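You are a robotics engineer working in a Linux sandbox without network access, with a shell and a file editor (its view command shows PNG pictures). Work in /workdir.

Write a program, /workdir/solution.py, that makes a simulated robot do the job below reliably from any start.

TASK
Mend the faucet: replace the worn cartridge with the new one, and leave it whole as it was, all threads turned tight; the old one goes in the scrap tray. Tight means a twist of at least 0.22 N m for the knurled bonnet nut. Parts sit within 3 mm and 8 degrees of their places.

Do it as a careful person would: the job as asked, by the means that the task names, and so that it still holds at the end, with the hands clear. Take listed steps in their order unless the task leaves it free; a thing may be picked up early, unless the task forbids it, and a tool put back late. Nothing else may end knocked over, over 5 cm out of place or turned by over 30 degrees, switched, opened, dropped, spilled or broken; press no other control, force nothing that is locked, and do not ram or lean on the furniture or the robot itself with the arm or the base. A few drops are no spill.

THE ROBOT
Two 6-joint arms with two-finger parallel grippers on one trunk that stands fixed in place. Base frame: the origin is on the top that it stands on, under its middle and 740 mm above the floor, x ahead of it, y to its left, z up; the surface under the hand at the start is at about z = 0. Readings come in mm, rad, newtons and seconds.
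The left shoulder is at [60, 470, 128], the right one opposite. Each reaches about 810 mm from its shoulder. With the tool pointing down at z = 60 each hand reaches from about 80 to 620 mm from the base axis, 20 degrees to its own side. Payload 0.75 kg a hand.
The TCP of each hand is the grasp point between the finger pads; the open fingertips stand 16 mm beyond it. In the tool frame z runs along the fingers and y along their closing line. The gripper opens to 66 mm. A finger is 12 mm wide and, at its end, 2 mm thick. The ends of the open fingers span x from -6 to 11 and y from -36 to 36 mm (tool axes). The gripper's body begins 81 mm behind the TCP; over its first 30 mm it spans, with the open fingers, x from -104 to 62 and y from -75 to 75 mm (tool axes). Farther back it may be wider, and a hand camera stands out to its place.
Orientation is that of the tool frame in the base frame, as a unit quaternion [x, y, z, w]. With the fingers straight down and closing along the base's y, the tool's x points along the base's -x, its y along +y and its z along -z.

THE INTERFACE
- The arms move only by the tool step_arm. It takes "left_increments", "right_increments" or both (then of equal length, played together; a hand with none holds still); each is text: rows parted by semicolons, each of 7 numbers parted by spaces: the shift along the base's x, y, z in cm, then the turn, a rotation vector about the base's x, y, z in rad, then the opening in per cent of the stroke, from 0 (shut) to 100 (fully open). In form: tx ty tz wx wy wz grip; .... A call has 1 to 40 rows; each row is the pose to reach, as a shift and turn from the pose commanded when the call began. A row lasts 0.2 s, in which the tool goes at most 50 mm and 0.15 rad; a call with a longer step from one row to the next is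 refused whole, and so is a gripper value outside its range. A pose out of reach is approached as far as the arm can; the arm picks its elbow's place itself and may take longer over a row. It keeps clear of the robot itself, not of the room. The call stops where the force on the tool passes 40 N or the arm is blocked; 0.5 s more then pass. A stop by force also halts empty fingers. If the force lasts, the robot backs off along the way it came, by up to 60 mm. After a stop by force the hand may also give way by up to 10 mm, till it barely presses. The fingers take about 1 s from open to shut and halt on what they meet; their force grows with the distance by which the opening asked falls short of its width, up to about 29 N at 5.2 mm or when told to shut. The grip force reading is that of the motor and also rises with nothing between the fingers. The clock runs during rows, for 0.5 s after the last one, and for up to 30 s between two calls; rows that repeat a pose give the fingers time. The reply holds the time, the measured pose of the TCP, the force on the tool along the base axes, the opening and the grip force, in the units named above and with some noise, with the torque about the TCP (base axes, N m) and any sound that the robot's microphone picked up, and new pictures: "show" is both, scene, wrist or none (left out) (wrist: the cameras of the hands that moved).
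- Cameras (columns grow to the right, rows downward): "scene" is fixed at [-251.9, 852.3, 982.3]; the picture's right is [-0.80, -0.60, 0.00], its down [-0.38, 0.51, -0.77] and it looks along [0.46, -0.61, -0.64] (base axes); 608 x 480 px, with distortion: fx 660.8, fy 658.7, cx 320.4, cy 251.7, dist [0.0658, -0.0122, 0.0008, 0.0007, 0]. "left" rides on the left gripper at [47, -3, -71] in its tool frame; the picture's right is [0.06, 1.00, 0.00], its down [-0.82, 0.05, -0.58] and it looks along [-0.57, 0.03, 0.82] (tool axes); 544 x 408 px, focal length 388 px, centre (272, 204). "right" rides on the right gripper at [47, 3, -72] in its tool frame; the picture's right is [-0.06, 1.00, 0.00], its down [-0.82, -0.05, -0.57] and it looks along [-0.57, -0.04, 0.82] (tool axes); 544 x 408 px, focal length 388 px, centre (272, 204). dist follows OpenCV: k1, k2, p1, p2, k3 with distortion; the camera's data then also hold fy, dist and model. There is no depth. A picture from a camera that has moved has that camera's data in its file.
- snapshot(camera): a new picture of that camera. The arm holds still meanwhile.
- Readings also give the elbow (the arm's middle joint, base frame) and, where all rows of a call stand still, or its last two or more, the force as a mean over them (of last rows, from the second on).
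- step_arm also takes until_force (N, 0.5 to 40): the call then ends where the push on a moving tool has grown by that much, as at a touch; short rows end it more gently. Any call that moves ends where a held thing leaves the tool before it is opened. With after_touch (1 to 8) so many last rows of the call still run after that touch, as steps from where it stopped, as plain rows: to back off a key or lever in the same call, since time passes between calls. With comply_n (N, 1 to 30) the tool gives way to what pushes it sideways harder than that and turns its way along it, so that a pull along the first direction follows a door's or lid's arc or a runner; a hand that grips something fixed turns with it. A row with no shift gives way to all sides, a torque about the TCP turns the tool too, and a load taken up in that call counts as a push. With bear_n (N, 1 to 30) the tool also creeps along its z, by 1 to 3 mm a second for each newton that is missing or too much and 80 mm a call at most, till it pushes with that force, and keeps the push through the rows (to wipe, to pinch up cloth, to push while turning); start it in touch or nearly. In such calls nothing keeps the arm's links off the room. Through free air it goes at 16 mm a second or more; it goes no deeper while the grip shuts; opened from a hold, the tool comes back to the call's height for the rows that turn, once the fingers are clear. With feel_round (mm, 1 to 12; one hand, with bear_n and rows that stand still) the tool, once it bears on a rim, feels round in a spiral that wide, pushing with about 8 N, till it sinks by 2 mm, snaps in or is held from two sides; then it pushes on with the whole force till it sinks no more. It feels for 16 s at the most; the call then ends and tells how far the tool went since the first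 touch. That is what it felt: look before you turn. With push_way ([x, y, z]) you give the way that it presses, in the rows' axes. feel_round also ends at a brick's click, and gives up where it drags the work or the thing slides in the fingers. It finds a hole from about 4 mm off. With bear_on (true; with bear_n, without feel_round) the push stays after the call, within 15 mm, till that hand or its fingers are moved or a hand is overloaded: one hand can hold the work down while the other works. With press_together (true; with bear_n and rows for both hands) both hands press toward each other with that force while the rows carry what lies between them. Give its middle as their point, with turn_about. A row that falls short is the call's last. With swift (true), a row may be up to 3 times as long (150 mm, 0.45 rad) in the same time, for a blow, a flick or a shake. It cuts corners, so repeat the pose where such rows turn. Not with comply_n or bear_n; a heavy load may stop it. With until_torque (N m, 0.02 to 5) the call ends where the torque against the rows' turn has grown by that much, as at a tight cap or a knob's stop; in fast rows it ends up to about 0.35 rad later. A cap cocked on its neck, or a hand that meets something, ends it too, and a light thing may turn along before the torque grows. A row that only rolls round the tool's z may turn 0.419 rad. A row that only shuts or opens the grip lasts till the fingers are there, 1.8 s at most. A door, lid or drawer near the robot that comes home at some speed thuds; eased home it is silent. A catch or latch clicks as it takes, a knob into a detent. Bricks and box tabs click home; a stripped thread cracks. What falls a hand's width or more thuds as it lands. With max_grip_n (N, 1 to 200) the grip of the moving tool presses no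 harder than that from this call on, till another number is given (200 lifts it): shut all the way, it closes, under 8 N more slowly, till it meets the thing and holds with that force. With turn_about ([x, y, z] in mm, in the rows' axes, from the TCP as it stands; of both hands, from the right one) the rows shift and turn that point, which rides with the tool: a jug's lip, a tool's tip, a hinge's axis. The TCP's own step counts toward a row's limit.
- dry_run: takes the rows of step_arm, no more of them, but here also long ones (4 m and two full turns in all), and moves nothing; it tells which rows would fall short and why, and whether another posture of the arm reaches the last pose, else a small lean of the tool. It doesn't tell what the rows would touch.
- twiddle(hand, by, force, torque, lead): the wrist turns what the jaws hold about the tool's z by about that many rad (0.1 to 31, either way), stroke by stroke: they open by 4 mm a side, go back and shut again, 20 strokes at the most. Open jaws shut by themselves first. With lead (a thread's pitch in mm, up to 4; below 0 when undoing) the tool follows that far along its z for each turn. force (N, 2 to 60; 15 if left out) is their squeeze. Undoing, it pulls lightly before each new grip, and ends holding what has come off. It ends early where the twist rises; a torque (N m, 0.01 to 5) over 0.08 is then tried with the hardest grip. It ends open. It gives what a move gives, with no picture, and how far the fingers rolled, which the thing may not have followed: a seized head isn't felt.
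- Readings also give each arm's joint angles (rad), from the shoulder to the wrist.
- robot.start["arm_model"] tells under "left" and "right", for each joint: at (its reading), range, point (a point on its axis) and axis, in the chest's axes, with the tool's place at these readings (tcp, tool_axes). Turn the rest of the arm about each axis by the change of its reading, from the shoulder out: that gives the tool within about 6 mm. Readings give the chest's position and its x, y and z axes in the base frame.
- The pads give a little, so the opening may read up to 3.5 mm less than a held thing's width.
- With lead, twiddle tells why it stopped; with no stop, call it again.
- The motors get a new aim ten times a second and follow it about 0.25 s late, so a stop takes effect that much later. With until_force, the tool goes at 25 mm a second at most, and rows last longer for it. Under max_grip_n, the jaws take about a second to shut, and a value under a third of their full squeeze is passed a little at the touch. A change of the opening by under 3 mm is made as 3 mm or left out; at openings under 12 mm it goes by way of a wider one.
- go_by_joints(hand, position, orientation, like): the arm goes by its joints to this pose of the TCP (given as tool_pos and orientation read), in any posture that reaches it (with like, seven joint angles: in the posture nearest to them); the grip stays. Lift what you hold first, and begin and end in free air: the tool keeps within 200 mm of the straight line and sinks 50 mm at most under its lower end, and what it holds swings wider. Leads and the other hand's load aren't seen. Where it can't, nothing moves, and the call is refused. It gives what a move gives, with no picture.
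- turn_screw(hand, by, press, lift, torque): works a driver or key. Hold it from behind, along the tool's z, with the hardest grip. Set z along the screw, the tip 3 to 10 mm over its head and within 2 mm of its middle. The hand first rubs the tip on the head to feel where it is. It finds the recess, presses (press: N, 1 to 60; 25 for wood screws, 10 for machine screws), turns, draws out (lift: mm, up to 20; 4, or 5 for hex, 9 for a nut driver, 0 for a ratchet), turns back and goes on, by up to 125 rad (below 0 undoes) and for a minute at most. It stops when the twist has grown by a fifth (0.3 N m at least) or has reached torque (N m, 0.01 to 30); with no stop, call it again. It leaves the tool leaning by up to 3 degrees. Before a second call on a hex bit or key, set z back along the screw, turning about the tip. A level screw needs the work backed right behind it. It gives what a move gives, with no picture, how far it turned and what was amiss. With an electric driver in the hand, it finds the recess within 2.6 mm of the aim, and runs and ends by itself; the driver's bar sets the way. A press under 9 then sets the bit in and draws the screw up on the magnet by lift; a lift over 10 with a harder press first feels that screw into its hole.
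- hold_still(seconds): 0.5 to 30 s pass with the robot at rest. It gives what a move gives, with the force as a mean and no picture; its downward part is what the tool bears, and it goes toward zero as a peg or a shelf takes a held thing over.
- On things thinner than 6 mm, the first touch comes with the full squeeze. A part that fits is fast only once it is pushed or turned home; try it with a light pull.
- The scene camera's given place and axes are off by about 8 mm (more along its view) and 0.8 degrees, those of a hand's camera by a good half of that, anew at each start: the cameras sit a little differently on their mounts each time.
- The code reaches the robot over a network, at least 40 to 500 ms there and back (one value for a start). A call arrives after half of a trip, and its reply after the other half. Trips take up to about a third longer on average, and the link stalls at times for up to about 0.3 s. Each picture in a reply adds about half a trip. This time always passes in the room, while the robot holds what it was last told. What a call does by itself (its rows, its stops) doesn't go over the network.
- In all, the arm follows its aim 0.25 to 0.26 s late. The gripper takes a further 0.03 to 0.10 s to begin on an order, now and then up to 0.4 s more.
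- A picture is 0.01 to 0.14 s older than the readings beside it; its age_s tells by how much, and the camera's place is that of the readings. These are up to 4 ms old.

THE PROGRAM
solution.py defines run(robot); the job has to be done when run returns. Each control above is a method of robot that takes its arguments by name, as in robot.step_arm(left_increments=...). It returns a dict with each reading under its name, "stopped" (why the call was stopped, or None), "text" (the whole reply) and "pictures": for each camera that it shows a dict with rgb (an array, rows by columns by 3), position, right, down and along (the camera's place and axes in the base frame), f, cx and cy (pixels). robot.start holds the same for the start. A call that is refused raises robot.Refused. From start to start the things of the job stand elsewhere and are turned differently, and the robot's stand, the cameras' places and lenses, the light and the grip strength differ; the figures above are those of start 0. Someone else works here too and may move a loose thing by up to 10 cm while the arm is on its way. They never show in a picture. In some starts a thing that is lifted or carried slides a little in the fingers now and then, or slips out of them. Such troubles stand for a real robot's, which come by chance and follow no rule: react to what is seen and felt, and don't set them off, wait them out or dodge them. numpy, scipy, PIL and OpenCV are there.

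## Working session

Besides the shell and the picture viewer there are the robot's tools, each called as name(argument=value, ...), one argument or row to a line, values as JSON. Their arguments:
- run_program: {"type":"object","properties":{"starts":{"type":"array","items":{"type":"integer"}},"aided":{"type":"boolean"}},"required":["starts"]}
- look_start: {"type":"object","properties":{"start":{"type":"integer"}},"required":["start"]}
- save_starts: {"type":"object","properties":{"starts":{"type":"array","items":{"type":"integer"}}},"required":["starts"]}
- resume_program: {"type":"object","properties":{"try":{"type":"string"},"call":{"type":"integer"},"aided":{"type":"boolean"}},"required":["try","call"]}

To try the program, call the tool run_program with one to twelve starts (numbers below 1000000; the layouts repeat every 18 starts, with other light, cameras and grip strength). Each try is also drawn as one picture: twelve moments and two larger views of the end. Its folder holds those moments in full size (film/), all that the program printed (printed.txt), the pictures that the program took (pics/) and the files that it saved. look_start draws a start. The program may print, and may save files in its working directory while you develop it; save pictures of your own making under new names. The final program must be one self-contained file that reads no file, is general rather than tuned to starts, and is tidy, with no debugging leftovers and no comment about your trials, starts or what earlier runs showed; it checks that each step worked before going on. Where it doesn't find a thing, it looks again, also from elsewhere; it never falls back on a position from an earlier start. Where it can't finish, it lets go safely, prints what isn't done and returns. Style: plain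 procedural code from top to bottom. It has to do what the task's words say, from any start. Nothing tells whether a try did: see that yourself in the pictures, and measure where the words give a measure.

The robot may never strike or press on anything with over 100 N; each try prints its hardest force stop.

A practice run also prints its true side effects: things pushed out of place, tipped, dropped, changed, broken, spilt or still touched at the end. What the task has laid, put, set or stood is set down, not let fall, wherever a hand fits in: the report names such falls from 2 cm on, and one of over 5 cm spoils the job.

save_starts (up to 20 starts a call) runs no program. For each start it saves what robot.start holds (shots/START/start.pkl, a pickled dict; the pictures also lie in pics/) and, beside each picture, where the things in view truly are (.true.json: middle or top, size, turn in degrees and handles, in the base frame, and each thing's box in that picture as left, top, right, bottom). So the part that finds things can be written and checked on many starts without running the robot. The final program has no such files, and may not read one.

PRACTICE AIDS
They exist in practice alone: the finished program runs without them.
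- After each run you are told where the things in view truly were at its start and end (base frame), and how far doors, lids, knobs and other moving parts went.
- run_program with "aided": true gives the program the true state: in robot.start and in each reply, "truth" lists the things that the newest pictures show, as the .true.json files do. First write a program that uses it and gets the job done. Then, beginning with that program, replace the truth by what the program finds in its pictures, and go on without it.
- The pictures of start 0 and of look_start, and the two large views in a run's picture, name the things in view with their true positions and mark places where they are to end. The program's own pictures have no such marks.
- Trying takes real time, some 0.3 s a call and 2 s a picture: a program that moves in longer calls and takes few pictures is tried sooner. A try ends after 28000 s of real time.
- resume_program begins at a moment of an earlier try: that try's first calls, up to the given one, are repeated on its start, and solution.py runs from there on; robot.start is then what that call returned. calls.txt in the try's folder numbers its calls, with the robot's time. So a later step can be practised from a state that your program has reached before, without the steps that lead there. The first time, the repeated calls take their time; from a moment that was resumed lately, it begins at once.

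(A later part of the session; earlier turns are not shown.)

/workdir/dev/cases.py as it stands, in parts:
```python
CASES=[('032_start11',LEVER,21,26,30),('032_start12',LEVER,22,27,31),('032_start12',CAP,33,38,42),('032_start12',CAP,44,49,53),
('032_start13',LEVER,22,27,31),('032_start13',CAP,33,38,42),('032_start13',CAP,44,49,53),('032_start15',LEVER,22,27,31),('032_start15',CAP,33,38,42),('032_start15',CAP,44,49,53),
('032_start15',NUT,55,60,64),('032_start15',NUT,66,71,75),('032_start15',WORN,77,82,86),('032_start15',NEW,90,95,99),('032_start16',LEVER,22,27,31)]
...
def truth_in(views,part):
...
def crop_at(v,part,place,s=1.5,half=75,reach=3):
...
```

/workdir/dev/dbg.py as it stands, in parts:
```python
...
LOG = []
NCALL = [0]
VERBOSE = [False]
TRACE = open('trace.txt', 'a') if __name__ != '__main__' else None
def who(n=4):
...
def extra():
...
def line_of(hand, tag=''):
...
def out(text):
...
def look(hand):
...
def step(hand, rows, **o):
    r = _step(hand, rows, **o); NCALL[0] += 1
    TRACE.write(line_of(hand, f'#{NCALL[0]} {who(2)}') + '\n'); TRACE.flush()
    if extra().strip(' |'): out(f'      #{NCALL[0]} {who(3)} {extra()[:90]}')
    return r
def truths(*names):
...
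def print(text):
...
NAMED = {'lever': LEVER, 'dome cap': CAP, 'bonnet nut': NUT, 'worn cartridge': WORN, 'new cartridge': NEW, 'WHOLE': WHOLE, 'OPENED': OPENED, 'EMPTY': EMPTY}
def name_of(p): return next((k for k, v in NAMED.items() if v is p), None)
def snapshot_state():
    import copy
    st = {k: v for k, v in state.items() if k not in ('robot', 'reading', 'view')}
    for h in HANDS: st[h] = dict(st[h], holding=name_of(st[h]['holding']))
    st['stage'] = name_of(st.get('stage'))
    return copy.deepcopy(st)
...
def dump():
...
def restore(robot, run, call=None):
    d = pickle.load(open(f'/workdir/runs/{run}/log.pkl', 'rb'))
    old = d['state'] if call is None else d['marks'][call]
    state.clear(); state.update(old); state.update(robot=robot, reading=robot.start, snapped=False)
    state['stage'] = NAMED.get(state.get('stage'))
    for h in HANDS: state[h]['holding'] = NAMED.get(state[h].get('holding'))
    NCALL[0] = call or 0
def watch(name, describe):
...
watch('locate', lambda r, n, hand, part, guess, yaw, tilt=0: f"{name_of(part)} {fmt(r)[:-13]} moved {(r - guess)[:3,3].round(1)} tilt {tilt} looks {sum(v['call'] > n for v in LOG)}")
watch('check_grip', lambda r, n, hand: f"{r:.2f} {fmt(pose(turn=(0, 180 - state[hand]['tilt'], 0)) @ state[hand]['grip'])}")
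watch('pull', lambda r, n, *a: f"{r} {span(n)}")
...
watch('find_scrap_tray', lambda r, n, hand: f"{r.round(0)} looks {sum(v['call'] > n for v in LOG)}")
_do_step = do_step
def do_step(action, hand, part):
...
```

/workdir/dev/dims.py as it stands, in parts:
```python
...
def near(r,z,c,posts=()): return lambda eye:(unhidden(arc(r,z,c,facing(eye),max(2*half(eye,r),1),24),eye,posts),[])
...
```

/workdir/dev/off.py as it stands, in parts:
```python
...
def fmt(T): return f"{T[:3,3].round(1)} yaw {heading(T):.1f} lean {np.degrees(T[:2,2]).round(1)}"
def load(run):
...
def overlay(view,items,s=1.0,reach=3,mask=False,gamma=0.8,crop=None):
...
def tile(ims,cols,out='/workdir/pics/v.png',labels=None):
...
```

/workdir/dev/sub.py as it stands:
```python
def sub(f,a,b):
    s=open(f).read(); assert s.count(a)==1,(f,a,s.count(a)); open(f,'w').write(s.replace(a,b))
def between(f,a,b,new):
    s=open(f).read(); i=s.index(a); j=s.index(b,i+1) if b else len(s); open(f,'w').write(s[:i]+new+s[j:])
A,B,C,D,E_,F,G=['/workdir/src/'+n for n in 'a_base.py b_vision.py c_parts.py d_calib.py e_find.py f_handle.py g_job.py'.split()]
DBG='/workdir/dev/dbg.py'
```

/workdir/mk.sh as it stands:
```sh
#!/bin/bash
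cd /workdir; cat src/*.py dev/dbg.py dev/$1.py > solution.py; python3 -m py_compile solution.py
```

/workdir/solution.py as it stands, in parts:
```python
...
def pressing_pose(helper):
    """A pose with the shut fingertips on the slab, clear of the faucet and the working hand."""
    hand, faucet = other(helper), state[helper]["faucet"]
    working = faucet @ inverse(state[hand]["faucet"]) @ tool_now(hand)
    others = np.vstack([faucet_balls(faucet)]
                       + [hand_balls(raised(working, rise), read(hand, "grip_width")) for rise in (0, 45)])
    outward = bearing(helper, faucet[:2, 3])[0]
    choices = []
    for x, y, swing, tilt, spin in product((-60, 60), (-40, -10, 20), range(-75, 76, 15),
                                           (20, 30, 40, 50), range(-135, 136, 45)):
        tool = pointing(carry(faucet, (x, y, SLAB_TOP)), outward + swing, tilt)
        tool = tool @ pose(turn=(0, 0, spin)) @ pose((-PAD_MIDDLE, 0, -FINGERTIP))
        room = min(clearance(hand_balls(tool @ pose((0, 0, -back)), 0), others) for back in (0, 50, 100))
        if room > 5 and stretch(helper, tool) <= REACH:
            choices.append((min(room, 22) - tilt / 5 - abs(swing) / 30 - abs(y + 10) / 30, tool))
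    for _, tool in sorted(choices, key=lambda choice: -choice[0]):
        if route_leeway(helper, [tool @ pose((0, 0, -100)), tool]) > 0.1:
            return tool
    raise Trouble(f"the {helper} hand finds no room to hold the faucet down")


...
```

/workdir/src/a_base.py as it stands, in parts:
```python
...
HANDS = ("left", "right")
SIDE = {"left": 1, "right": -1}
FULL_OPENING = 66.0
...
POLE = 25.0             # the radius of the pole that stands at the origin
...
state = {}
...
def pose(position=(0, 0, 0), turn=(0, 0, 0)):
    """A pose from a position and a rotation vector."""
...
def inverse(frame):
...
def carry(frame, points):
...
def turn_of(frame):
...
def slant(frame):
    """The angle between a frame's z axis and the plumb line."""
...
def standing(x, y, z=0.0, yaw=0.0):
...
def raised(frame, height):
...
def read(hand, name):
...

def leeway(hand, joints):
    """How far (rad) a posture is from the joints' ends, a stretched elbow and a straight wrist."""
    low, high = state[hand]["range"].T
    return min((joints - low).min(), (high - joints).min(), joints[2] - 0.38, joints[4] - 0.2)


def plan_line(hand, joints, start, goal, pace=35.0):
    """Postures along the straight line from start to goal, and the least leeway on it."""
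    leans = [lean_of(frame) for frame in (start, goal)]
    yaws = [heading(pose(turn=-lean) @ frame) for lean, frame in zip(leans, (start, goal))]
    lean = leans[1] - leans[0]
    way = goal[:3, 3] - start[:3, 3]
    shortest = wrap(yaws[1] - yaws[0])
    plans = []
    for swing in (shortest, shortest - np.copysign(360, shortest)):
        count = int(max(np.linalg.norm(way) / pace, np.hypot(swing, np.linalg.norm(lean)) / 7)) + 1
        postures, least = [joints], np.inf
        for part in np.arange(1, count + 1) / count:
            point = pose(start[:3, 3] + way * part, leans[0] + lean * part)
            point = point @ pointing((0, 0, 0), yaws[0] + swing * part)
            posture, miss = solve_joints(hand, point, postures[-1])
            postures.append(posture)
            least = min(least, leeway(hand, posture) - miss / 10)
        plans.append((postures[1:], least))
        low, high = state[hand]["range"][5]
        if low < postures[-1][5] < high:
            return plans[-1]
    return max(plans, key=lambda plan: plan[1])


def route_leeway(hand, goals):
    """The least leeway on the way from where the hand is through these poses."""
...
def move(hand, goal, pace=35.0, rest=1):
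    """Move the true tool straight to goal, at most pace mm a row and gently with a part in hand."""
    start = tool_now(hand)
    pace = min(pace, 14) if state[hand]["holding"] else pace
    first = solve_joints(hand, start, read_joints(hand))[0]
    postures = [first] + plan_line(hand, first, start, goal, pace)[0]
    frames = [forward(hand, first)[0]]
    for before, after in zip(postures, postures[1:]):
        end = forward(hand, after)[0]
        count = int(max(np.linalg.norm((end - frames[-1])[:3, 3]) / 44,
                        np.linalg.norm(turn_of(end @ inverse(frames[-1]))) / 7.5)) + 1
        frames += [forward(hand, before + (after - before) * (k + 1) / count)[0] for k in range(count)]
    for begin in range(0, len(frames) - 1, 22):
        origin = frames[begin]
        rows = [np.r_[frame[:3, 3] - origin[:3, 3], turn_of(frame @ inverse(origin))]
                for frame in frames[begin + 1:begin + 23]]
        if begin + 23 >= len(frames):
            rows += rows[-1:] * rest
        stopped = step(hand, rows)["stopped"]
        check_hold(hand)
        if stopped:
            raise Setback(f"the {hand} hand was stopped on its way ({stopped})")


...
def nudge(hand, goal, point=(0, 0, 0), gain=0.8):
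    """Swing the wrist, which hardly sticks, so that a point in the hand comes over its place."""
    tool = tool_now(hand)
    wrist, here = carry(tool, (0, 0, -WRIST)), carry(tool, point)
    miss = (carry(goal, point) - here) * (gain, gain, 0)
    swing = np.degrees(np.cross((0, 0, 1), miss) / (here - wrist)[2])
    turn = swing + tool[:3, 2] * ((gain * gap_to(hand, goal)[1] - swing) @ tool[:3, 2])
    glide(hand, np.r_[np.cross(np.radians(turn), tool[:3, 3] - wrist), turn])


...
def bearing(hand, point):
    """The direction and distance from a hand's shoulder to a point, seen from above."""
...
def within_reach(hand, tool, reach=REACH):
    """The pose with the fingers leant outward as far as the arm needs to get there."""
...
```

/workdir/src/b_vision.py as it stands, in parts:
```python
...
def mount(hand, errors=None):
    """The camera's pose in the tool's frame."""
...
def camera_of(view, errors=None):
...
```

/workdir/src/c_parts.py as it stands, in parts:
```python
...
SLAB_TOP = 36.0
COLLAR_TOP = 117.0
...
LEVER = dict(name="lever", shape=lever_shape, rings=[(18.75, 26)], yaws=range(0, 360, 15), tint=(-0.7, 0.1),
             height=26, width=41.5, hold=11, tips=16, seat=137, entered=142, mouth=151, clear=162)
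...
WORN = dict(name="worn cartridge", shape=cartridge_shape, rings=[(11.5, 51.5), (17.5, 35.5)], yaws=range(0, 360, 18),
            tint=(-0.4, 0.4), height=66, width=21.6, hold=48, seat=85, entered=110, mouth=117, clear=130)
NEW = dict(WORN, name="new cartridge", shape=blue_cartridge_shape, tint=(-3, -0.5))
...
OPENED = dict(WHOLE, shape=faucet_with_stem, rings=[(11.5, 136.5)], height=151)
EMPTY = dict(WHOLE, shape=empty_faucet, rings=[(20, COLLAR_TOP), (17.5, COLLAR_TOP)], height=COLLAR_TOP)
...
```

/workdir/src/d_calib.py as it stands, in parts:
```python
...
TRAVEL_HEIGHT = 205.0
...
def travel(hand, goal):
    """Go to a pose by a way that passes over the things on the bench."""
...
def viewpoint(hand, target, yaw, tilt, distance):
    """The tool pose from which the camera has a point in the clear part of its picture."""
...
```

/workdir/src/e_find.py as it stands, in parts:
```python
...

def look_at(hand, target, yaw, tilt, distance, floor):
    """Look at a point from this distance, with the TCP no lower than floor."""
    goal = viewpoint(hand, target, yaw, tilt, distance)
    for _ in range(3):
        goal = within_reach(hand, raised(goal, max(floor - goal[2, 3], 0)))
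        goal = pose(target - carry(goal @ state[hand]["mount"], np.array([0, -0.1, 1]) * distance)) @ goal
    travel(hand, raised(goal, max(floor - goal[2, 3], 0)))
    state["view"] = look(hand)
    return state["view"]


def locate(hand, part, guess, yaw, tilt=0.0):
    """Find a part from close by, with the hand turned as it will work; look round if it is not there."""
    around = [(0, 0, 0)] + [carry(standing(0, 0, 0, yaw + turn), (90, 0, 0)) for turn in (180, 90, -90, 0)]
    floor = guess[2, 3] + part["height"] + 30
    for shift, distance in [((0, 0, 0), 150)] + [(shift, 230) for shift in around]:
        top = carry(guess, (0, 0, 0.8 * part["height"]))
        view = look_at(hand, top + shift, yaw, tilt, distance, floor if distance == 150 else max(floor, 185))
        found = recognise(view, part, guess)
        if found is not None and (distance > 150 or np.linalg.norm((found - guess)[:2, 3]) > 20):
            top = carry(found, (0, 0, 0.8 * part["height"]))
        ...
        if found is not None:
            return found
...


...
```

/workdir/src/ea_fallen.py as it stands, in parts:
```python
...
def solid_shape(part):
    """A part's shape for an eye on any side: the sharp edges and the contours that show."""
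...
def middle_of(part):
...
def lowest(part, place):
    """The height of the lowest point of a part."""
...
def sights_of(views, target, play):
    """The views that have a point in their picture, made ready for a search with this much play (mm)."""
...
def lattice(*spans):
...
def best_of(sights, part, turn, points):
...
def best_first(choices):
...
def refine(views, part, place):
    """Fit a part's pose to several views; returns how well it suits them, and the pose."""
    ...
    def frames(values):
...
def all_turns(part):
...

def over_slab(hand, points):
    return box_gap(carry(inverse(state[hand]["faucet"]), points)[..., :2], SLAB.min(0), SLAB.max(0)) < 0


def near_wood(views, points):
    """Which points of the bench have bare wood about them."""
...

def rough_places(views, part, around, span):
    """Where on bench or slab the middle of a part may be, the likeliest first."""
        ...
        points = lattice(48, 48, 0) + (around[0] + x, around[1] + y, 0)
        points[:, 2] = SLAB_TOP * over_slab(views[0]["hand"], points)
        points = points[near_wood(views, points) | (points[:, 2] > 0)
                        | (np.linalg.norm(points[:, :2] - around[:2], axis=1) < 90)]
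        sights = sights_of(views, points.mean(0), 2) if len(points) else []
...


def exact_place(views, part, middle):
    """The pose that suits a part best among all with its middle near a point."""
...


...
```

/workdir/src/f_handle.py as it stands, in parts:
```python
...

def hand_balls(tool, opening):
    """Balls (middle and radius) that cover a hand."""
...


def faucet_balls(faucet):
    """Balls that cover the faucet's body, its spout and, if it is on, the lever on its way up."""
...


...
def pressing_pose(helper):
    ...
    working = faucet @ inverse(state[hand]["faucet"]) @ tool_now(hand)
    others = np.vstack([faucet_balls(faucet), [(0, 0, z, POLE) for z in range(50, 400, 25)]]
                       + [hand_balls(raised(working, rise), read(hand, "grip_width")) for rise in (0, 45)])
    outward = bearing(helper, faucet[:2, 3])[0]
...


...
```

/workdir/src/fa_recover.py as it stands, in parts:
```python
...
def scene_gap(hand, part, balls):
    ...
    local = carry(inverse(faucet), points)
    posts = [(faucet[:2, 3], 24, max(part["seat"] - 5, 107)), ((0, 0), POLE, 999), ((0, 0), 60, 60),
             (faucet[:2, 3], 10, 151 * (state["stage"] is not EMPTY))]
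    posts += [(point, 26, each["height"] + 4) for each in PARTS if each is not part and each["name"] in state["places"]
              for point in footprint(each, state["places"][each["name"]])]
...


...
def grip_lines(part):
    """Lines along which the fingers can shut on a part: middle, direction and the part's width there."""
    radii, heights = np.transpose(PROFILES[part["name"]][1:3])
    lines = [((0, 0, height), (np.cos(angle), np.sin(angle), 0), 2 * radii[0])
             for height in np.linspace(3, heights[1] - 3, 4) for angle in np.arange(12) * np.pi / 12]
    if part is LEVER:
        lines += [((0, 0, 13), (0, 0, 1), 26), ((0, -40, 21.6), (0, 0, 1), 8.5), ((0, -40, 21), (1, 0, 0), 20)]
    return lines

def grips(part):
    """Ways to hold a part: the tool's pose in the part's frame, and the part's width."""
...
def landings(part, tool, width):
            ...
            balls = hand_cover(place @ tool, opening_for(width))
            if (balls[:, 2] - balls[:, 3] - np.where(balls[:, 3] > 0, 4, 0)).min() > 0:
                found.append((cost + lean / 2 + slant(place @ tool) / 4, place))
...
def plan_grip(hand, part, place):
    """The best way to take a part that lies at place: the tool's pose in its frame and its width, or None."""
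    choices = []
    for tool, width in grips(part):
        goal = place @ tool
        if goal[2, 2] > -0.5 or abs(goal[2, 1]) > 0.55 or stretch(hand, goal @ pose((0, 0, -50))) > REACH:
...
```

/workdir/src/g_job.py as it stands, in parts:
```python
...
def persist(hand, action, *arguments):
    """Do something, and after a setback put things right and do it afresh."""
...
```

```bash
cd /workdir && python3 - <<'E'
exec(open('/workdir/dev/sub.py').read())
FA='/workdir/src/fa_recover.py'
between(FA,'    radii, heights = ','    if part is LEVER:\n        lines +=','''    (radius, _), (_, top) = PROFILES[part["name"]][1:3]
    rings = [(height, 2 * radius) for height in np.linspace(3, min(top - 3, 22), 4)]
    if part in (WORN, NEW):
        rings.append((46, 23))
    lines = [((0, 0, height), (np.cos(angle), np.sin(angle), 0), width)
             for height, width in rings for angle in np.arange(12) * np.pi / 12]
''')
sub(FA,'''    posts = [(faucet[:2, 3], 24, max(part["seat"] - 5, 107)), ((0, 0), POLE, 999), ((0, 0), 60, 60),
             (faucet[:2, 3], 10, 151 * (state["stage"] is not EMPTY))]
''','''    posts = [(faucet[:2, 3], 24, max(part["seat"] - 5, 107)), (faucet[:2, 3], 19, COLLAR_TOP),
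             (faucet[:2, 3], 10, 151 * (state["stage"] is not EMPTY)), ((0, 0), POLE, 999), ((0, 0), 60, 60)]
''')
sub(FA,'''    choices = []
    for tool, width in grips(part):
''','''    choices, place = [], raised(place, max(-lowest(part, place), 0))
    for tool, width in grips(part):
''')
sub(FA,'''np.where(balls[:, 3] > 0, 4, 0)).min() > 0:''','''np.where(balls[:, 3] > 0, 4, 0)).min() > 0 and slant(place @ tool) < 60:''')
sub(A,"miss) / (here - wrist)[2])","miss) / min((here - wrist)[2], -170))")
sub(DBG,"_do_step = do_step","""def up_of(T): return f"up {np.degrees(np.arccos(np.clip(T[2,2],-1,1))):.0f}"
KEYS={'lever':'lever','dome cap':'dome','bonnet nut':'bonnet','worn cartridge':'worn','new cartridge':'new cart'}
watch('exact_place', lambda r, n, views, part, middle: f"{middle.round(0)} score {r[0]:.2f} " + ('' if r[1] is None else f"{carry(r[1], middle_of(part)).round(0)} {up_of(r[1])} low {lowest(part, r[1]):.0f} | ") + truths(KEYS[part['name']]))
watch('plan_grip', lambda r, n, hand, part, place: f"{hand} " + ('None' if r is None else f"at {carry(r[0],(2,0,8)).round(0)} w {r[1]:.0f} tilt {slant(place @ r[0]):.0f} yline {(place @ r[0])[2,1]:.2f} x {(place @ r[0])[2,0]:.2f}"))
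watch('plan_landing', lambda r, n, hand, spots: f"{r[:3,3].round(0)} {up_of(r)} tilt {slant(r @ inverse(state[hand]['grip'])):.0f}")
watch('take_fallen', lambda r, n, hand, part, *a: line_of(hand))
_do_step = do_step""")
sub(DBG,"    state['stage'] = NAMED.get(state.get('stage'))\n","    state['stage'] = NAMED.get(state.get('stage')); state.setdefault('astray', {})\n")
sub(DBG,"{fmt(pose(turn=(0, 180 - state[hand]['tilt'], 0)) @ state[hand]['grip'])}\")","{fmt(pose(turn=(0, 180 - state[hand]['tilt'], 0)) @ state[hand]['grip'])}\")")
E
cat > dev/rec1.py <<'E'
exec(open('/workdir/dev/cases.py').read().split('def crop_at')[0])
def run(robot):
    for name,part,a,b,c in CASES:
        log=pickle.load(open(f'/workdir/runs/{name}/log.pkl','rb'))['log']; v=log[c-1]
        if abs(v['clock']-robot.start['clock'])<3 and np.linalg.norm(v['tool'][:3,3]-robot.start[v['hand']+'_tool_pos'])<5: break
    else: raise SystemExit('no case')
    restore(robot,name); NCALL[0]=v['call']; hand=v['hand']
    for h in HANDS:
        state[h].update(holding=None,opening=FULL_OPENING,parked=False); state[h].pop('retreat',None); state[h].pop('bench',None)
    state['stage']=EMPTY if part in (WORN,NEW) else OPENED; state['places']={}
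    state['astray'][part['name']]=carry(state[hand]['faucet'],(0,0,160)) if part is not NEW else np.array(truth_in(log[b:c],part)['centre'])+(20.,10,30)
    try: persist(hand, lambda: None); print('recovered '+fmt(state['places'][part['name']]))
    except Trouble as e: print(e)
    finally: dump()
E
./mk.sh rec1; python3 - <<'E'
exec(open('/workdir/dev/off.py').read()); exec(open('/workdir/dev/cases.py').read())
for k,(name,part,a,b,c) in enumerate(CASES):
    log=pickle.load(open(f'/workdir/runs/{name}/log.pkl','rb'))['log']; print(k,name,part['name'],log[c-1]['call'],log[c-1]['clock'])
E
grep -n "^1[0-9][0-9] " runs/032_start12/calls.txt | sed -n '1,3p'
```

```text
0 032_start11 lever 92 156.6
1 032_start12 lever 94 181.4
2 032_start12 dome cap 149 266.5
3 032_start12 dome cap 202 348.8
4 032_start13 lever 95 170.8
5 032_start13 dome cap 148 246.3
6 032_start13 dome cap 192 312.7
7 032_start15 lever 96 187.0
8 032_start15 dome cap 147 268.4
9 032_start15 dome cap 198 349.1
10 032_start15 bonnet nut 269 499.5
11 032_start15 bonnet nut 321 594.4
12 032_start15 worn cartridge 395 717.4
13 032_start15 new cartridge 443 802.7
14 032_start16 lever 91 174.9
100:100 189.8 s step_arm
101:101 190.8 s step_arm
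102:102 191.8 s step_arm
```

resume_program(
  try="032_start12",
  call=94,
  aided=true,
)

```text
start 12: the program crashed; ended at 1717 s after 664 calls; force stops 0; side effects: none; picture: runs/033_start12/film.png
truly, at the start (base frame, mm): faucet middle [207.0, 32.0, 59.0], turned -113.0 degrees; new cartridge middle [288.0, 355.0, 37.0], turned 48.0 degrees; chrome dome cap middle [239.0, 18.0, 121.0], turned -113.0 degrees; chrome lever handle middle [205.0, 33.0, 150.0], turned -113.0 degrees; scrap tray top [234.0, -245.0, 4.0], turned -85.0 degrees; faucet leaflet middle [509.0, 223.0, 133.0], turned -85.0 degrees; white parts tray middle [257.0, 336.0, 8.0], turned -58.0 degrees; scrap tray middle [234.0, -245.0, 15.0], turned -85.0 degrees
truly, at the end (base frame, mm): faucet middle [207.0, 32.0, 59.0], turned -113.0 degrees; new cartridge middle [288.0, 355.0, 37.0], turned 48.0 degrees; chrome dome cap middle [240.0, 18.0, 121.0], turned -113.0 degrees; chrome lever handle middle [62.0, 184.0, 17.0], turned -88.0 degrees; worn cartridge middle [238.0, 19.0, 118.0], turned -113.0 degrees; scrap tray top [234.0, -245.0, 4.0], turned -85.0 degrees; orange crew t-shirt middle [507.0, -418.0, 44.0], its own corners (two of the hem, then the upper outer ends) [[413.0, -425.0, 3.0], [517.0, -399.0, 2.0], [426.0, -546.0, 12.0], [438.0, -358.0, 1.0]], the middle of its top edge [617.0, -449.0, 5.0], 12% lying open; scrap tray middle [234.0, -245.0, 15.0], turned -85.0 degrees
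   try: persist(hand, lambda: None); print('recovered '+fmt(state['places'][part['name']]))
         ~~~~~~~^^^^^^^^^^^^^^^^^^^^
  File "solution.py", line 2175, in persist
    recover(hand, part)
    ~~~~~~~^^^^^^^^^^^^
  File "solution.py", line 1938, in recover
    place = find_fallen(each, part)
  File "solution.py", line 1370, in find_fallen
    results = best_first(results + [exact_place(close_views(hand, point), part, point)])
                                                ~~~~~~~~~~~^^^^^^^^^^^^^
  File "solution.py", line 1344, in close_views
    return [look_at(hand, point, bearing(hand, point)[0] + swing, -5, 190, TRAVEL_HEIGHT if cramped else 130)
            ~~~~~~~^^^^^^^^^^^^^^^^^^^^^^^^^^^^^^^^^^^^^^^^^^^^^^^^^^^^^^^^^^^^^^^^^^^^^^^^^^^^^^^^^^^^^^^^^^
  File "solution.py", line 961, in look_at
    travel(hand, raised(goal, max(floor - goal[2, 3], 0)))
    ~~~~~~^^^^^^^^^^^^^^^^^^^^^^^^^^^^^^^^^^^^^^^^^^^^^^^^
  File "solution.py", line 810, in travel
    move(hand, within_reach(hand, raised(end, TRAVEL_HEIGHT - end[2, 3])), rest=0)
    ~~~~^^^^^^^^^^^^^^^^^^^^^^^^^^^^^^^^^^^^^^^^^^^^^^^^^^^^^^^^^^^^^^^^^^^^^^^^^^
  File "solution.py", line 292, in move
    stopped = step(hand, rows)["stopped"]
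              ~~~~^^^^^^^^^^^^
  File "solution.py", line 2234, in step
    r = _step(hand, rows, **o); NCALL[0] += 1
  File "solution.py", line 256, in step
    return note(state["robot"].step_arm(**{f"{hand}_increments": text}, **options))
                ~~~~~~~~~~~~~~~~~~~~~~~^^^^^^^^^^^^^^^^^^^^^^^^^^^^^^^^^^^^^^^^^^^
           ~~~~~~~~~~~~^^
Refused: row 5 steps farther than a row can; nothing moved

During handling of the above exception, another exception occurred:

Traceback (most recent call last):
  File "solution.py", line 2323, in run
    finally: dump()
             ~~~~^^
  File "solution.py", line 2254, in dump
    pickle.dump(dict(log=LOG, state=snapshot_state(), marks=MARKS), open('log.pkl', 'wb'))
    ~~~~~~~~~~~^^^^^^^^^^^^^^^^^^^^^^^^^^^^^^^^^^^^^^^^^^^^^^^^^^^^^^^^^^^^^^^^^^^^^^^^^^^
AttributeError: Can't get local object 'solid_shape.<locals>.shape'
```

```bash
cd /workdir && grep '^\*\*' runs/033_start12/trace.txt | cut -c1-220 | head -70; grep -c . runs/033_start12/trace.txt; tail -2 runs/033_start12/trace.txt | cut -c1-200
```

```text
**   exact_place #108 [234.  12. 159.] score 0.11 [233.  12. 130.] up 32 low 108 | chrome lever handle [190.0, 162.0, 13.0] yaw 97.0 tilt 180 z [0.0, 26.0]
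**   exact_place #128 [226. 160.  13.] score 0.27 [225. 159.  13.] up 177 low -1 | chrome lever handle [190.0, 162.0, 13.0] yaw 97.0 tilt 180 z [0.0, 26.0]
**   plan_grip #128 left at [0. 0. 3.] w 43 tilt 58 yline -0.01 x -0.84
**   take_fallen #143  l t=327.7 p=[222.8 167.   53.9] yaw=-84.6 z=[  4.  -47.5] u=[223.2 161.7  51.5] F=[-0.4, 0.7, -6.3] T=[-0.09, -0.06, -0.03] w=40.0 
**   check_grip #144 0.61 [ 2.6  0.2 -2.4] yaw 0.9 lean [-51.3  -0.9]
**   plan_landing #144 [ 73. 220.  22.] up 90 tilt 26
**   check_grip #148 0.69 [  3.8   0.6 -10.4] yaw 0.7 lean [-47.5  -1.3]
**   set_down #165 [ 73.  220.   21.9] yaw -0.0 lean  7 steps Fz 1..14 side 3
**   exact_place #189 [ 60. 220.  22.] score 0.14 [ 60. 218.  23.] up 94 low 0 | chrome lever handle [62.0, 184.0, 17.0] yaw -88.0 tilt 90 z [-13.0, 47.0]
**   exact_place #210 [188. 340.  22.] score 0.11 [197. 363.  15.] up 90 low -16 | chrome lever handle [62.0, 184.0, 17.0] yaw -88.0 tilt 90 z [-13.0, 47.0]
**   exact_place #222 [208. 264.  22.] score 0.08 [232. 242.  -4.] up 72 low -28 | chrome lever handle [62.0, 184.0, 17.0] yaw -88.0 tilt 90 z [-13.0, 47.0]
**   exact_place #234 [240. 260.  22.] score 0.10 [264. 248.  -8.] up 63 low -33 | chrome lever handle [62.0, 184.0, 17.0] yaw -88.0 tilt 90 z [-13.0, 47.0]
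**   exact_place #241 [284. 100.  22.] score 0.09 [299.  91.  22.] up 78 low -2 | chrome lever handle [62.0, 184.0, 17.0] yaw -88.0 tilt 90 z [-13.0, 47.0]
**       #252 move<travel<look_at<survey<likely_po left hand out of reach, approached as far as the arm can: row 2 (row 2: the arm would meet
**       #254 move<travel<look_at<survey<likely_po left hand out of reach, approached as far as the arm can: row 1 (row 1: the arm would meet
**       #256 move<travel<look_at<close_views<find left hand out of reach, approached as far as the arm can: row 1 (row 1: the arm would meet
**       #257 move<travel<look_at<close_views<find left hand out of reach, approached as far as the arm can: row 1 (row 1: the arm would meet
**       #259 move<travel<look_at<close_views<find left hand out of reach, approached as far as the arm can: row 1 (row 1: the arm would meet
**       #260 move<travel<look_at<close_views<find left hand out of reach, approached as far as the arm can: row 1 (row 1: the arm would meet
**       #262 move<travel<look_at<close_views<find left hand out of reach, approached as far as the arm can: row 1 (row 1: the arm would meet
**       #263 move<travel<look_at<close_views<find left hand out of reach, approached as far as the arm can: row 1 (row 1: the arm would meet
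**   exact_place #264 [176. 384.  22.] score 0.00 chrome lever handle [62.0, 184.0, 17.0] yaw -88.0 tilt 90 z [-13.0, 47.0]
**       #265 move<travel<look_at<close_views<find left hand out of reach, approached as far as the arm can: row 1 (row 1: the arm would meet
**       #266 move<travel<look_at<close_views<find left hand out of reach, approached as far as the arm can: row 1 (row 1: the arm would meet
**       #268 move<travel<look_at<close_views<find left hand out of reach, approached as far as the arm can: row 1 (row 1: the arm would meet
**       #269 move<travel<look_at<close_views<find left hand out of reach, approached as far as the arm can: row 1 (row 1: the arm would meet
**       #271 move<travel<look_at<close_views<find left hand out of reach, approached as far as the arm can: row 1 (row 1: the arm would meet
**       #272 move<travel<look_at<close_views<find left hand out of reach, approached as far as the arm can: row 1 (row 1: the arm would meet
**   exact_place #273 [152. 368.  22.] score 0.00 chrome lever handle [62.0, 184.0, 17.0] yaw -88.0 tilt 90 z [-13.0, 47.0]
**       #274 move<travel<look_at<close_views<find left hand out of reach, approached as far as the arm can: row 1 (row 1: the arm would meet
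**       #275 move<travel<look_at<close_views<find left hand out of reach, approached as far as the arm can: row 1 (row 1: the arm would meet
**       #277 move<travel<look_at<close_views<find left hand out of reach, approached as far as the arm can: row 1 (row 1: the arm would meet
**       #279 move<travel<look_at<close_views<find left hand out of reach, approached as far as the arm can: row 1 (row 1: the arm would meet
**   exact_place #280 [440. 432.  22.] score 0.00 chrome lever handle [62.0, 184.0, 17.0] yaw -88.0 tilt 90 z [-13.0, 47.0]
**       #281 move<travel<look_at<close_views<find left hand out of reach, approached as far as the arm can: row 1 (row 1: the arm would meet
**   exact_place #291 [-84. 404.  22.] score 0.05 [-75. 404.  27.] up 109 low -67 | chrome lever handle [62.0, 184.0, 17.0] yaw -88.0 tilt 90 z [-13.0, 47.0]
**   exact_place #304 [272. 236.  22.] score 0.09 [261. 251.  -3.] up 73 low -27 | chrome lever handle [62.0, 184.0, 17.0] yaw -88.0 tilt 90 z [-13.0, 47.0]
**       #306 move<travel<look_at<close_views<find left hand out of reach, approached as far as the arm can: row 14 (row 14: the arm would me
**       #307 move<travel<look_at<close_views<find left hand out of reach, approached as far as the arm can: row 1 (row 1: the arm would meet
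**       #309 move<travel<look_at<close_views<find left hand out of reach, approached as far as the arm can: row 1 (row 1: the arm would meet
**       #310 move<travel<look_at<close_views<find left hand out of reach, approached as far as the arm can: row 1 (row 1: the arm would meet
**       #312 move<travel<look_at<close_views<find left hand out of reach, approached as far as the arm can: row 1 (row 1: the arm would meet
**       #313 move<travel<look_at<close_views<find left hand out of reach, approached as far as the arm can: row 1 (row 1: the arm would meet
**   exact_place #314 [-296. -188.   13.] score 0.36 [-297. -174.    2.] up 120 low -21 | chrome lever handle [62.0, 184.0, 17.0] yaw -88.0 tilt 90 z [-13.0, 47.0]
**   plan_grip #314 left None
**   exact_place #345 [-333. -154.   22.] score 0.06 [-354. -173.   37.] up 116 low -17 | chrome lever handle [62.0, 184.0, 17.0] yaw -88.0 tilt 90 z [-13.0, 47.0]
**       #361 move<travel<look_at<close_views<find right hand out of reach, approached as far as the arm can: row 8 (row 8: the arm would mee
**       #362 move<travel<look_at<close_views<find right hand out of reach, approached as far as the arm can: row 1 (row 1: the arm would mee
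**       #364 move<travel<look_at<close_views<find right hand out of reach, approached as far as the arm can: row 1 (row 1: the arm would mee
**       #365 move<travel<look_at<close_views<find right hand out of reach, approached as far as the arm can: row 1 (row 1: the arm would mee
**       #367 move<travel<look_at<close_views<find right hand out of reach, approached as far as the arm can: row 1 (row 1: the arm would mee
**       #368 move<travel<look_at<close_views<find right hand out of reach, approached as far as the arm can: row 1 (row 1: the arm would mee
**   exact_place #369 [-97.   6.  22.] score 0.34 [-117.   25.   38.] up 100 low 15 | chrome lever handle [62.0, 184.0, 17.0] yaw -88.0 tilt 90 z [-13.0, 47.0]
**   plan_grip #369 right at [0. 0. 3.] w 43 tilt 10 yline 0.04 x -0.17
**       #371 move<travel<hang_over<take_fallen<re right hand out of reach, approached as far as the arm can: row 1 (row 1: the arm would mee
**       #372 move<travel<hang_over<take_fallen<re right hand out of reach, approached as far as the arm can: row 1 (row 1: the arm would mee
**       #373 move<hang_over<take_fallen<recover<p right hand out of reach, approached as far as the arm can: row 1 (row 1: the arm would mee
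**       #374 settle<hang_over<take_fallen<recover right hand out of reach, approached as far as the arm can: row 1 (row 1: the arm would mee
**       #375 settle<hang_over<take_fallen<recover right hand out of reach, approached as far as the arm can: row 1 (row 1: the arm would mee
**       #376 settle<hang_over<take_fallen<recover right hand out of reach, approached as far as the arm can: row 1 (row 1: the arm would mee
**       #377 settle<hang_over<take_fallen<recover right hand out of reach, approached as far as the arm can: row 1 (row 1: the arm would mee
**       #378 settle<hang_over<take_fallen<recover right hand out of reach, approached as far as the arm can: row 1 (row 1: the arm would mee
**       #379 settle<hang_over<take_fallen<recover right hand out of reach, approached as far as the arm can: row 1 (row 1: the arm would mee
**       #380 settle<hang_over<take_fallen<recover right hand out of reach, approached as far as the arm can: row 1 (row 1: the arm would mee
**       #381 nudge<settle<hang_over<take_fallen<r right hand out of reach, approached as far as the arm can: row 1 (row 1: the arm would mee
**       #382 nudge<settle<hang_over<take_fallen<r right hand out of reach, approached as far as the arm can: row 1 (row 1: the arm would mee
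**       #383 nudge<settle<hang_over<take_fallen<r right hand out of reach, approached as far as the arm can: row 1 (row 1: the arm would mee
**       #385 move<come_down<take_fallen<recover<p right hand out of reach, approached as far as the arm can: row 1 (row 1: the arm would mee
**       #386 settle<come_down<take_fallen<recover right hand out of reach, approached as far as the arm can: row 1 (row 1: the arm would mee
**       #387 settle<come_down<take_fallen<recover right hand out of reach, approached as far as the arm can: row 1 (row 1: the arm would mee
1178
#757 look<look<look_at<survey l t=1696.9 p=[-103.2   54.8  204.8] yaw=-115.0 z=[ -4.1 -15.9] F=[1.5, 2.9, -1.0] T=[-0.03, -0.02, 0.02] w=65.5 
   look 160 faucet [207.0, 32.0, 59.0] yaw -113.0 tilt 0 z [0.0, 117.0]; new cartridge [288.0, 355.0, 37.0] yaw 48.0 tilt 0 z [4.0, 70.0]; chrome dome cap [240.0, 18.0, 121.0] yaw -113.0 tilt 0 z [107
```

```bash
cd /workdir && python3 - <<'E'
exec(open('/workdir/dev/sub.py').read())
EA='/workdir/src/ea_fallen.py'; FA='/workdir/src/fa_recover.py'
s=open(F).read(); i=s.index('def hand_balls'); j=s.index('def faucet_balls'); hb=s[i:j]; open(F,'w').write(s[:i]+s[j:])
sub(A,'def leeway(hand, joints):',hb+'''def pole_gap(hand, tool):
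    """How far a hand is from the pole and from the space behind it that its arm cannot enter."""
    balls = hand_balls(tool, FULL_OPENING)
    beyond = np.maximum(balls[:, :2] * (1, SIDE[hand]), 0)
    return (np.linalg.norm(beyond, axis=1) - balls[:, 3]).min() - POLE


def leeway(hand, joints):''')
sub(A,"least = min(least, leeway(hand, posture) - miss / 10)","least = min(least, leeway(hand, posture) - miss / 10, pole_gap(hand, point) / 50)")
sub(F,"[faucet_balls(faucet), [(0, 0, z, POLE) for z in range(50, 400, 25)]]\n","[faucet_balls(faucet)]\n")
sub(A,'''        count = int(max(np.linalg.norm((end - frames[-1])[:3, 3]) / 44,
                        np.linalg.norm(turn_of(end @ inverse(frames[-1]))) / 7.5)) + 1
''','''        count = int(max(np.linalg.norm((end - frames[-1])[:3, 3]) / 44, np.abs(after - before).max() / 0.2,
                        np.linalg.norm(turn_of(end @ inverse(frames[-1]))) / 7.5)) + 1
''')
between(E_,'def look_at','def locate(','''def view_pose(hand, target, yaw, tilt, distance, floor):
    """A tool pose for looking at a point from this distance, with the TCP no lower than floor."""
    goal = viewpoint(hand, target, yaw, tilt, distance)
    for _ in range(3):
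        goal = within_reach(hand, raised(goal, max(floor - goal[2, 3], 0)))
        goal = pose(target - carry(goal @ state[hand]["mount"], np.array([0, -0.1, 1]) * distance)) @ goal
    return raised(goal, max(floor - goal[2, 3], 0))


def look_at(hand, *wishes):
    travel(hand, view_pose(hand, *wishes))
    state["view"] = look(hand)
    return state["view"]


''')
between(EA,'def exact_place',None,'''def can_rest(hand, part, place):
    """Whether bench, slab or faucet would bear a part at this pose."""
    middle, low = carry(place, middle_of(part)), lowest(part, place)
    return (-7 < low < 10 and not over_slab(hand, middle) or SLAB_TOP - 7 < middle[2] and low < SLAB_TOP + 8
            or low > 60 and np.linalg.norm((middle - state[hand]["faucet"][:3, 3])[:2]) < 110)


def exact_place(views, part, middle):
    """The pose that suits a part best among all with its middle near a point, and how well."""
    sights, points = sights_of(views, middle, 2), lattice(16, 16, 16) + middle
    if len(sights) < 2 or np.ptp([camera[:3, 3] for _, camera, _ in sights], axis=0).max() < 50:
        return 0, None
    found = best_first([best_of(sights, part, turn, points) for turn in all_turns(part)])
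    found = [refine(views, part, place) for _, place in found[:8]]
    return best_first([(score * can_rest(views[0]["hand"], part, place), place) for score, place in found])[0]


def views_of(hand, point, count, swings, tilt, distance, floor):
    """So many views of a point, from the first of these sides that the arm can get to."""
    views = []
    for swing in swings:
        wishes = point, bearing(hand, point)[0] + swing, tilt, distance, floor
        goal = view_pose(hand, *wishes)
        if len(views) < count and goal[0, 3] < 470 and route_leeway(hand, [raised(goal, 60), goal]) > -0.05:
            views.append(look_at(hand, *wishes))
    return views


def close_views(hand, point):
    """Views of a point from several sides, from high up where tall things may be near."""
    cramped = np.linalg.norm(point[:2] - state[hand]["faucet"][:2, 3]) < 190 or point[0] > 360
    return views_of(hand, point, 4, (80, 0, -80, 140, -140, 40, -40, 20, -20), -5, 180, TRAVEL_HEIGHT if cramped else 130)


def likely_points(hand, part, last):
    """Where to look for a part that was last at a point: straight below it, then farther and farther off."""
    faucet = state[hand]["faucet"]
    if np.linalg.norm(last[:2] - faucet[:2, 3]) < 60 and last[2] > 80:
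        yield carry(faucet, (0, 0, max(part["mouth"] + 7, 131)))
    else:
        yield np.r_[last[:2], SLAB_TOP * over_slab(hand, last) + 18]
    views = []
    for radii, span in (((0, 130), 200), ((260,), 300)):
        for radius in radii:
            for angle in np.linspace(0, 2 * np.pi, radius // 25 + 1, endpoint=False):
                point = np.array([last[0] + radius * np.cos(angle), last[1] + radius * np.sin(angle), 0])
                views += views_of(hand, point, 1, (0, 45, -45, 90, -90), -15, 330, TRAVEL_HEIGHT)
        yield from rough_places(hand, views, part, last, span)[:5]


def find_fallen(hand, part):
    """The pose of a part that may lie in any posture, or None."""
    tried, results = [], [(0.11, None)]
    for point in likely_points(hand, part, state["astray"][part["name"]]):
        if all(np.linalg.norm(point - before) > 10 for before in tried):
            tried.append(point)
            results = best_first(results + [exact_place(close_views(hand, point), part, point)])
            if results[0][0] > (0.19 if len(tried) < 6 else 0.13):
                break
    return results[0][1]
''')
sub(EA,'def rough_places(views, part, around, span):','def rough_places(hand, views, part, around, span):')
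sub(EA,'over_slab(views[0]["hand"], points)','over_slab(hand, points)')
sub(EA,'''        points = points[near_wood(views, points) | (points[:, 2] > 0)
''','''        points = points[near_wood(views, points) & (points[:, 0] > -60) | (points[:, 2] > 0)
''')
sub(DBG,"state[h].pop" if 0 else "    for h in HANDS: st[h] = dict(st[h], holding=name_of(st[h]['holding']))","    for h in HANDS: st[h] = dict(st[h], holding=name_of(st[h]['holding']), shape=None)")
sub(DBG,"    NCALL[0] = call or 0","""    for h in HANDS:
        if state[h]['holding']: state[h]['shape'] = state[h]['holding']['shape']; state[h].setdefault('width', state[h]['holding']['width'])
    NCALL[0] = call or 0""")
sub(DBG,"    if extra().strip(' |'): out(","    if extra().strip(' |') and extra()[:50] != LAST[0]: out(")
sub(DBG,"{extra()[:90]}')\n    return r","{extra()[:60]}..{extra()[-70:] if len(extra()) > 100 else extra()[60:]}')\n    LAST[0] = extra()[:50]\n    return r")
sub(DBG,"NCALL = [0]\n","NCALL = [0]\nLAST = ['']\n")
sub(DBG,"log=LOG,","log=[{k: x for k, x in v.items() if isinstance(k, str)} for v in LOG],")
E
cat > dev/rec2.py <<'E'
def run(robot):
    name,part,hand,point,call='032_start12',LEVER,'left',(62,218,22),165
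    restore(robot,name); NCALL[0]=call
    for h in HANDS:
        state[h].update(holding=None,opening=FULL_OPENING,parked=False); state[h].pop('retreat',None); state[h].pop('bench',None)
    state['stage']=EMPTY if part in (WORN,NEW) else OPENED; state['places']={}
    state['astray'][part['name']]=np.array(point,float)
    try: persist(hand, lambda: None); print('recovered '+fmt(state['places'][part['name']]))
    except Trouble as e: print(e)
    finally: dump()
E
./mk.sh rec2; grep -n "^#16[0-7] " runs/033_start12/trace.txt | cut -c1-150;  grep "^16[4-7] " runs/033_start12/calls.txt
```

```text
92:#160 creep<set_down<lay_down< l t=369.3 p=[ 76.1 219.2  28.3] yaw=-0.8 z=[-31.9   0.5] u=[ 73.5 219.8  17.5] F=[1.5, 2.8, 13.7] T=[0.05, 0.03, -0.0
93:#161 ease<open_hand<set_down< l t=370.5 p=[ 76.  219.2  28.3] yaw=-0.7 z=[-32.    0.4] u=[ 73.3 219.8  17.5] F=[1.6, 2.9, 10.9] T=[-0.01, 0.05, -0.
94:#162 ease<open_hand<set_down< l t=371.8 p=[ 76.1 219.1  28.3] yaw=-0.8 z=[-32.    0.5] u=[ 73.4 219.7  17.5] F=[-0.2, 2.4, 5.8] T=[-0.07, 0.04, -0.
95:#163 set_grip<open_hand<set_d l t=373.6 p=[ 75.7 219.8  27. ] yaw=-0.7 z=[-32.1   0.7] F=[-0.8, 1.5, 1.3] T=[0.02, 0.05, -0.01] w=66.1 
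96:#164 move<set_down<lay_down<r l t=375.1 p=[ 85.6 222.8  42. ] yaw=-1.2 z=[-32.4   1.7] F=[-1.2, 0.1, -4.0] T=[-0.09, -0.04, 0.0] w=66.1 
97:#165 move<lift<set_down<lay_d l t=376.7 p=[ 85.8 223.   76.1] yaw=-1.1 z=[-32.6   1.7] F=[-0.9, -0.3, -2.6] T=[-0.07, -0.03, 0.03] w=66.1 
99:#166 move<travel<look_at<clos l t=378.4 p=[ 90.1 219.4 203.4] yaw=-1.0 z=[-32.2   1.8] F=[-0.6, 0.5, -3.6] T=[-0.11, -0.01, -0.05] w=66.1 
100:#167 move<travel<look_at<clos l t=380.4 p=[ 24.7 228.8 208.8] yaw=-20.3 z=[-4.8  1.4] F=[0.1, -3.0, 0.6] T=[0.1, 0.01, -0.07] w=66.1 
164 375.1 s step_arm
165 376.7 s step_arm
166 378.4 s step_arm
167 380.4 s step_arm
```

resume_program(
  try="033_start12",
  call=165,
  aided=true,
)

```text
start 12: the program ran to its end; ended at 833 s after 140 calls; force stops 0; side effects: wj lever is still touched; picture: runs/034_start12/film.png
truly, at the start (base frame, mm): faucet middle [207.0, 32.0, 59.0], turned -113.0 degrees; new cartridge middle [288.0, 355.0, 37.0], turned 48.0 degrees; chrome dome cap middle [239.0, 18.0, 121.0], turned -113.0 degrees; chrome lever handle middle [205.0, 33.0, 150.0], turned -113.0 degrees; scrap tray top [234.0, -245.0, 4.0], turned -85.0 degrees; faucet leaflet middle [509.0, 223.0, 133.0], turned -85.0 degrees; white parts tray middle [257.0, 336.0, 8.0], turned -58.0 degrees; scrap tray middle [234.0, -245.0, 15.0], turned -85.0 degrees
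truly, at the end (base frame, mm): faucet middle [207.0, 32.0, 59.0], turned -113.0 degrees; new cartridge middle [288.0, 355.0, 37.0], turned 48.0 degrees; chrome dome cap middle [240.0, 18.0, 121.0], turned -113.0 degrees; chrome lever handle middle [56.0, 194.0, 37.0], turned -87.0 degrees; worn cartridge middle [238.0, 19.0, 118.0], turned -113.0 degrees; scrap tray top [234.0, -245.0, 4.0], turned -85.0 degrees; white parts tray middle [257.0, 336.0, 8.0], turned -58.0 degrees; orange crew t-shirt middle [507.0, -418.0, 44.0], its own corners (two of the hem, then the upper outer ends) [[413.0, -425.0, 3.0], [517.0, -399.0, 2.0], [426.0, -546.0, 12.0], [438.0, -358.0, 1.0]], the middle of its top edge [617.0, -449.0, 5.0], 12% lying open; scrap tray middle [234.0, -245.0, 15.0], turned -85.0 degrees; faucet leaflet middle [509.0, 223.0, 133.0], turned -85.0 degrees
#305 there is no room to set the lever down
```

```bash
cd /workdir && grep '^\*\*' runs/034_start12/trace.txt | cut -c1-220 | head -70; cat > dev/t47.py <<'E'
exec(open('/workdir/dev/off.py').read()); exec(open('/workdir/dev/cases.py').read())
log=load(sys.argv[1]); 
for i,v in enumerate(log): 
    if any(w in v['who'] for w in ('check_grip','take_fallen')) or i<8: print(i,v['call'],v['who'][:50])
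E
python3 dev/t47.py 034_start12
```

```text
**   exact_place #189 [ 62. 218.  18.] score 0.15 [ 60. 217.  23.] up 93 low 1 | chrome lever handle [62.0, 184.0, 17.0] yaw -88.0 tilt 90 z [-13.0, 47.0]
**   exact_place #221 [210. 262.  22.] score 0.06 [213. 252.  31.] up 72 low -31 | chrome lever handle [62.0, 184.0, 17.0] yaw -88.0 tilt 90 z [-13.0, 47.0]
**   exact_place #238 [190. 350.  22.] score 0.00 [197. 342.   5.] up 94 low -58 | chrome lever handle [62.0, 184.0, 17.0] yaw -88.0 tilt 90 z [-13.0, 47.0]
**   exact_place #255 [238. 266.  22.] score 0.00 [246. 259.  10.] up 95 low -12 | chrome lever handle [62.0, 184.0, 17.0] yaw -88.0 tilt 90 z [-13.0, 47.0]
**   exact_place #259 [102.  -6.  22.] score 0.00 chrome lever handle [62.0, 184.0, 17.0] yaw -88.0 tilt 90 z [-13.0, 47.0]
**       #267 move<travel<look_at<views_of<likely_ left hand out of reach, approached as far as the arm can: ro..can't take that pose from this posture; short by 3.0 mm and 0.035 rad)
**   exact_place #287 [218. 254.  22.] score 0.07 [236. 261.  38.] up 103 low -45 | chrome lever handle [62.0, 184.0, 17.0] yaw -88.0 tilt 90 z [-13.0, 47.0]
**   plan_grip #287 left at [0. 0. 3.] w 43 tilt 19 yline 0.14 x 0.30
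**   take_fallen #304  l t=831.2 p=[ 64.7 227.6  44.5] yaw=-177.8 z=[17.3 -4.3] u=[ 72.1 227.3  38.5] F=[-0.7, 0.9, -5.1] T=[-0.07, 0.0, 0.02] w=41.0 
**   check_grip #305 0.85 [-2.5  1.2 -4. ] yaw 167.2 lean [53.8 -7. ]
** there is no room to set the lever down
0 169 look_at<survey<map_bench<bench_room<recover<persis
1 171 look_at<survey<map_bench<bench_room<recover<persis
2 173 look_at<survey<map_bench<bench_room<recover<persis
3 176 look_at<views_of<close_views<find_fallen<recover<p
4 180 look_at<views_of<close_views<find_fallen<recover<p
5 184 look_at<views_of<close_views<find_fallen<recover<p
6 189 look_at<views_of<close_views<find_fallen<recover<p
7 192 look_at<views_of<likely_points<find_fallen<recover
36 295 take_fallen<recover<persist<run<_run_module_as_mai
37 305 check_grip<lay_down<recover<persist<run<_run_modul
```

```bash
cd /workdir && cat > dev/t48.py <<'E'
exec(open('/workdir/dev/off.py').read()); exec(open('/workdir/dev/cases.py').read())
log=load('034_start12'); views=log[3:7]; state['stage']=OPENED
guess=standing(60,217,23,0)@pose(turn=(7,0,0))@pose(turn=(0,-90,0))@pose(-middle_of(LEVER))
r=[refine(views,LEVER,standing(60,217,23,0)@pose(turn=(7,0,0))@pose(turn=(0,s,0))@pose(-middle_of(LEVER))) for s in (90,-90)]
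print([x[0] for x in r]); place=best_first(r)[0][1]
ims=[crop_at(v,LEVER,place,1.5,135) for v in views]
ims.append(overlay(log[36],[(solid_shape(LEVER),inverse(camera_of(log[36]))@place)],1.0)); 
ims.append(overlay(log[37],[(solid_shape(LEVER),inverse(mount('left'))@state['left']['grip'])],1.0))
tile(ims,3)
E
python3 dev/t48.py
```

```text
[np.float64(0.06370338673875296), np.float64(0.13539526233963195)]
```

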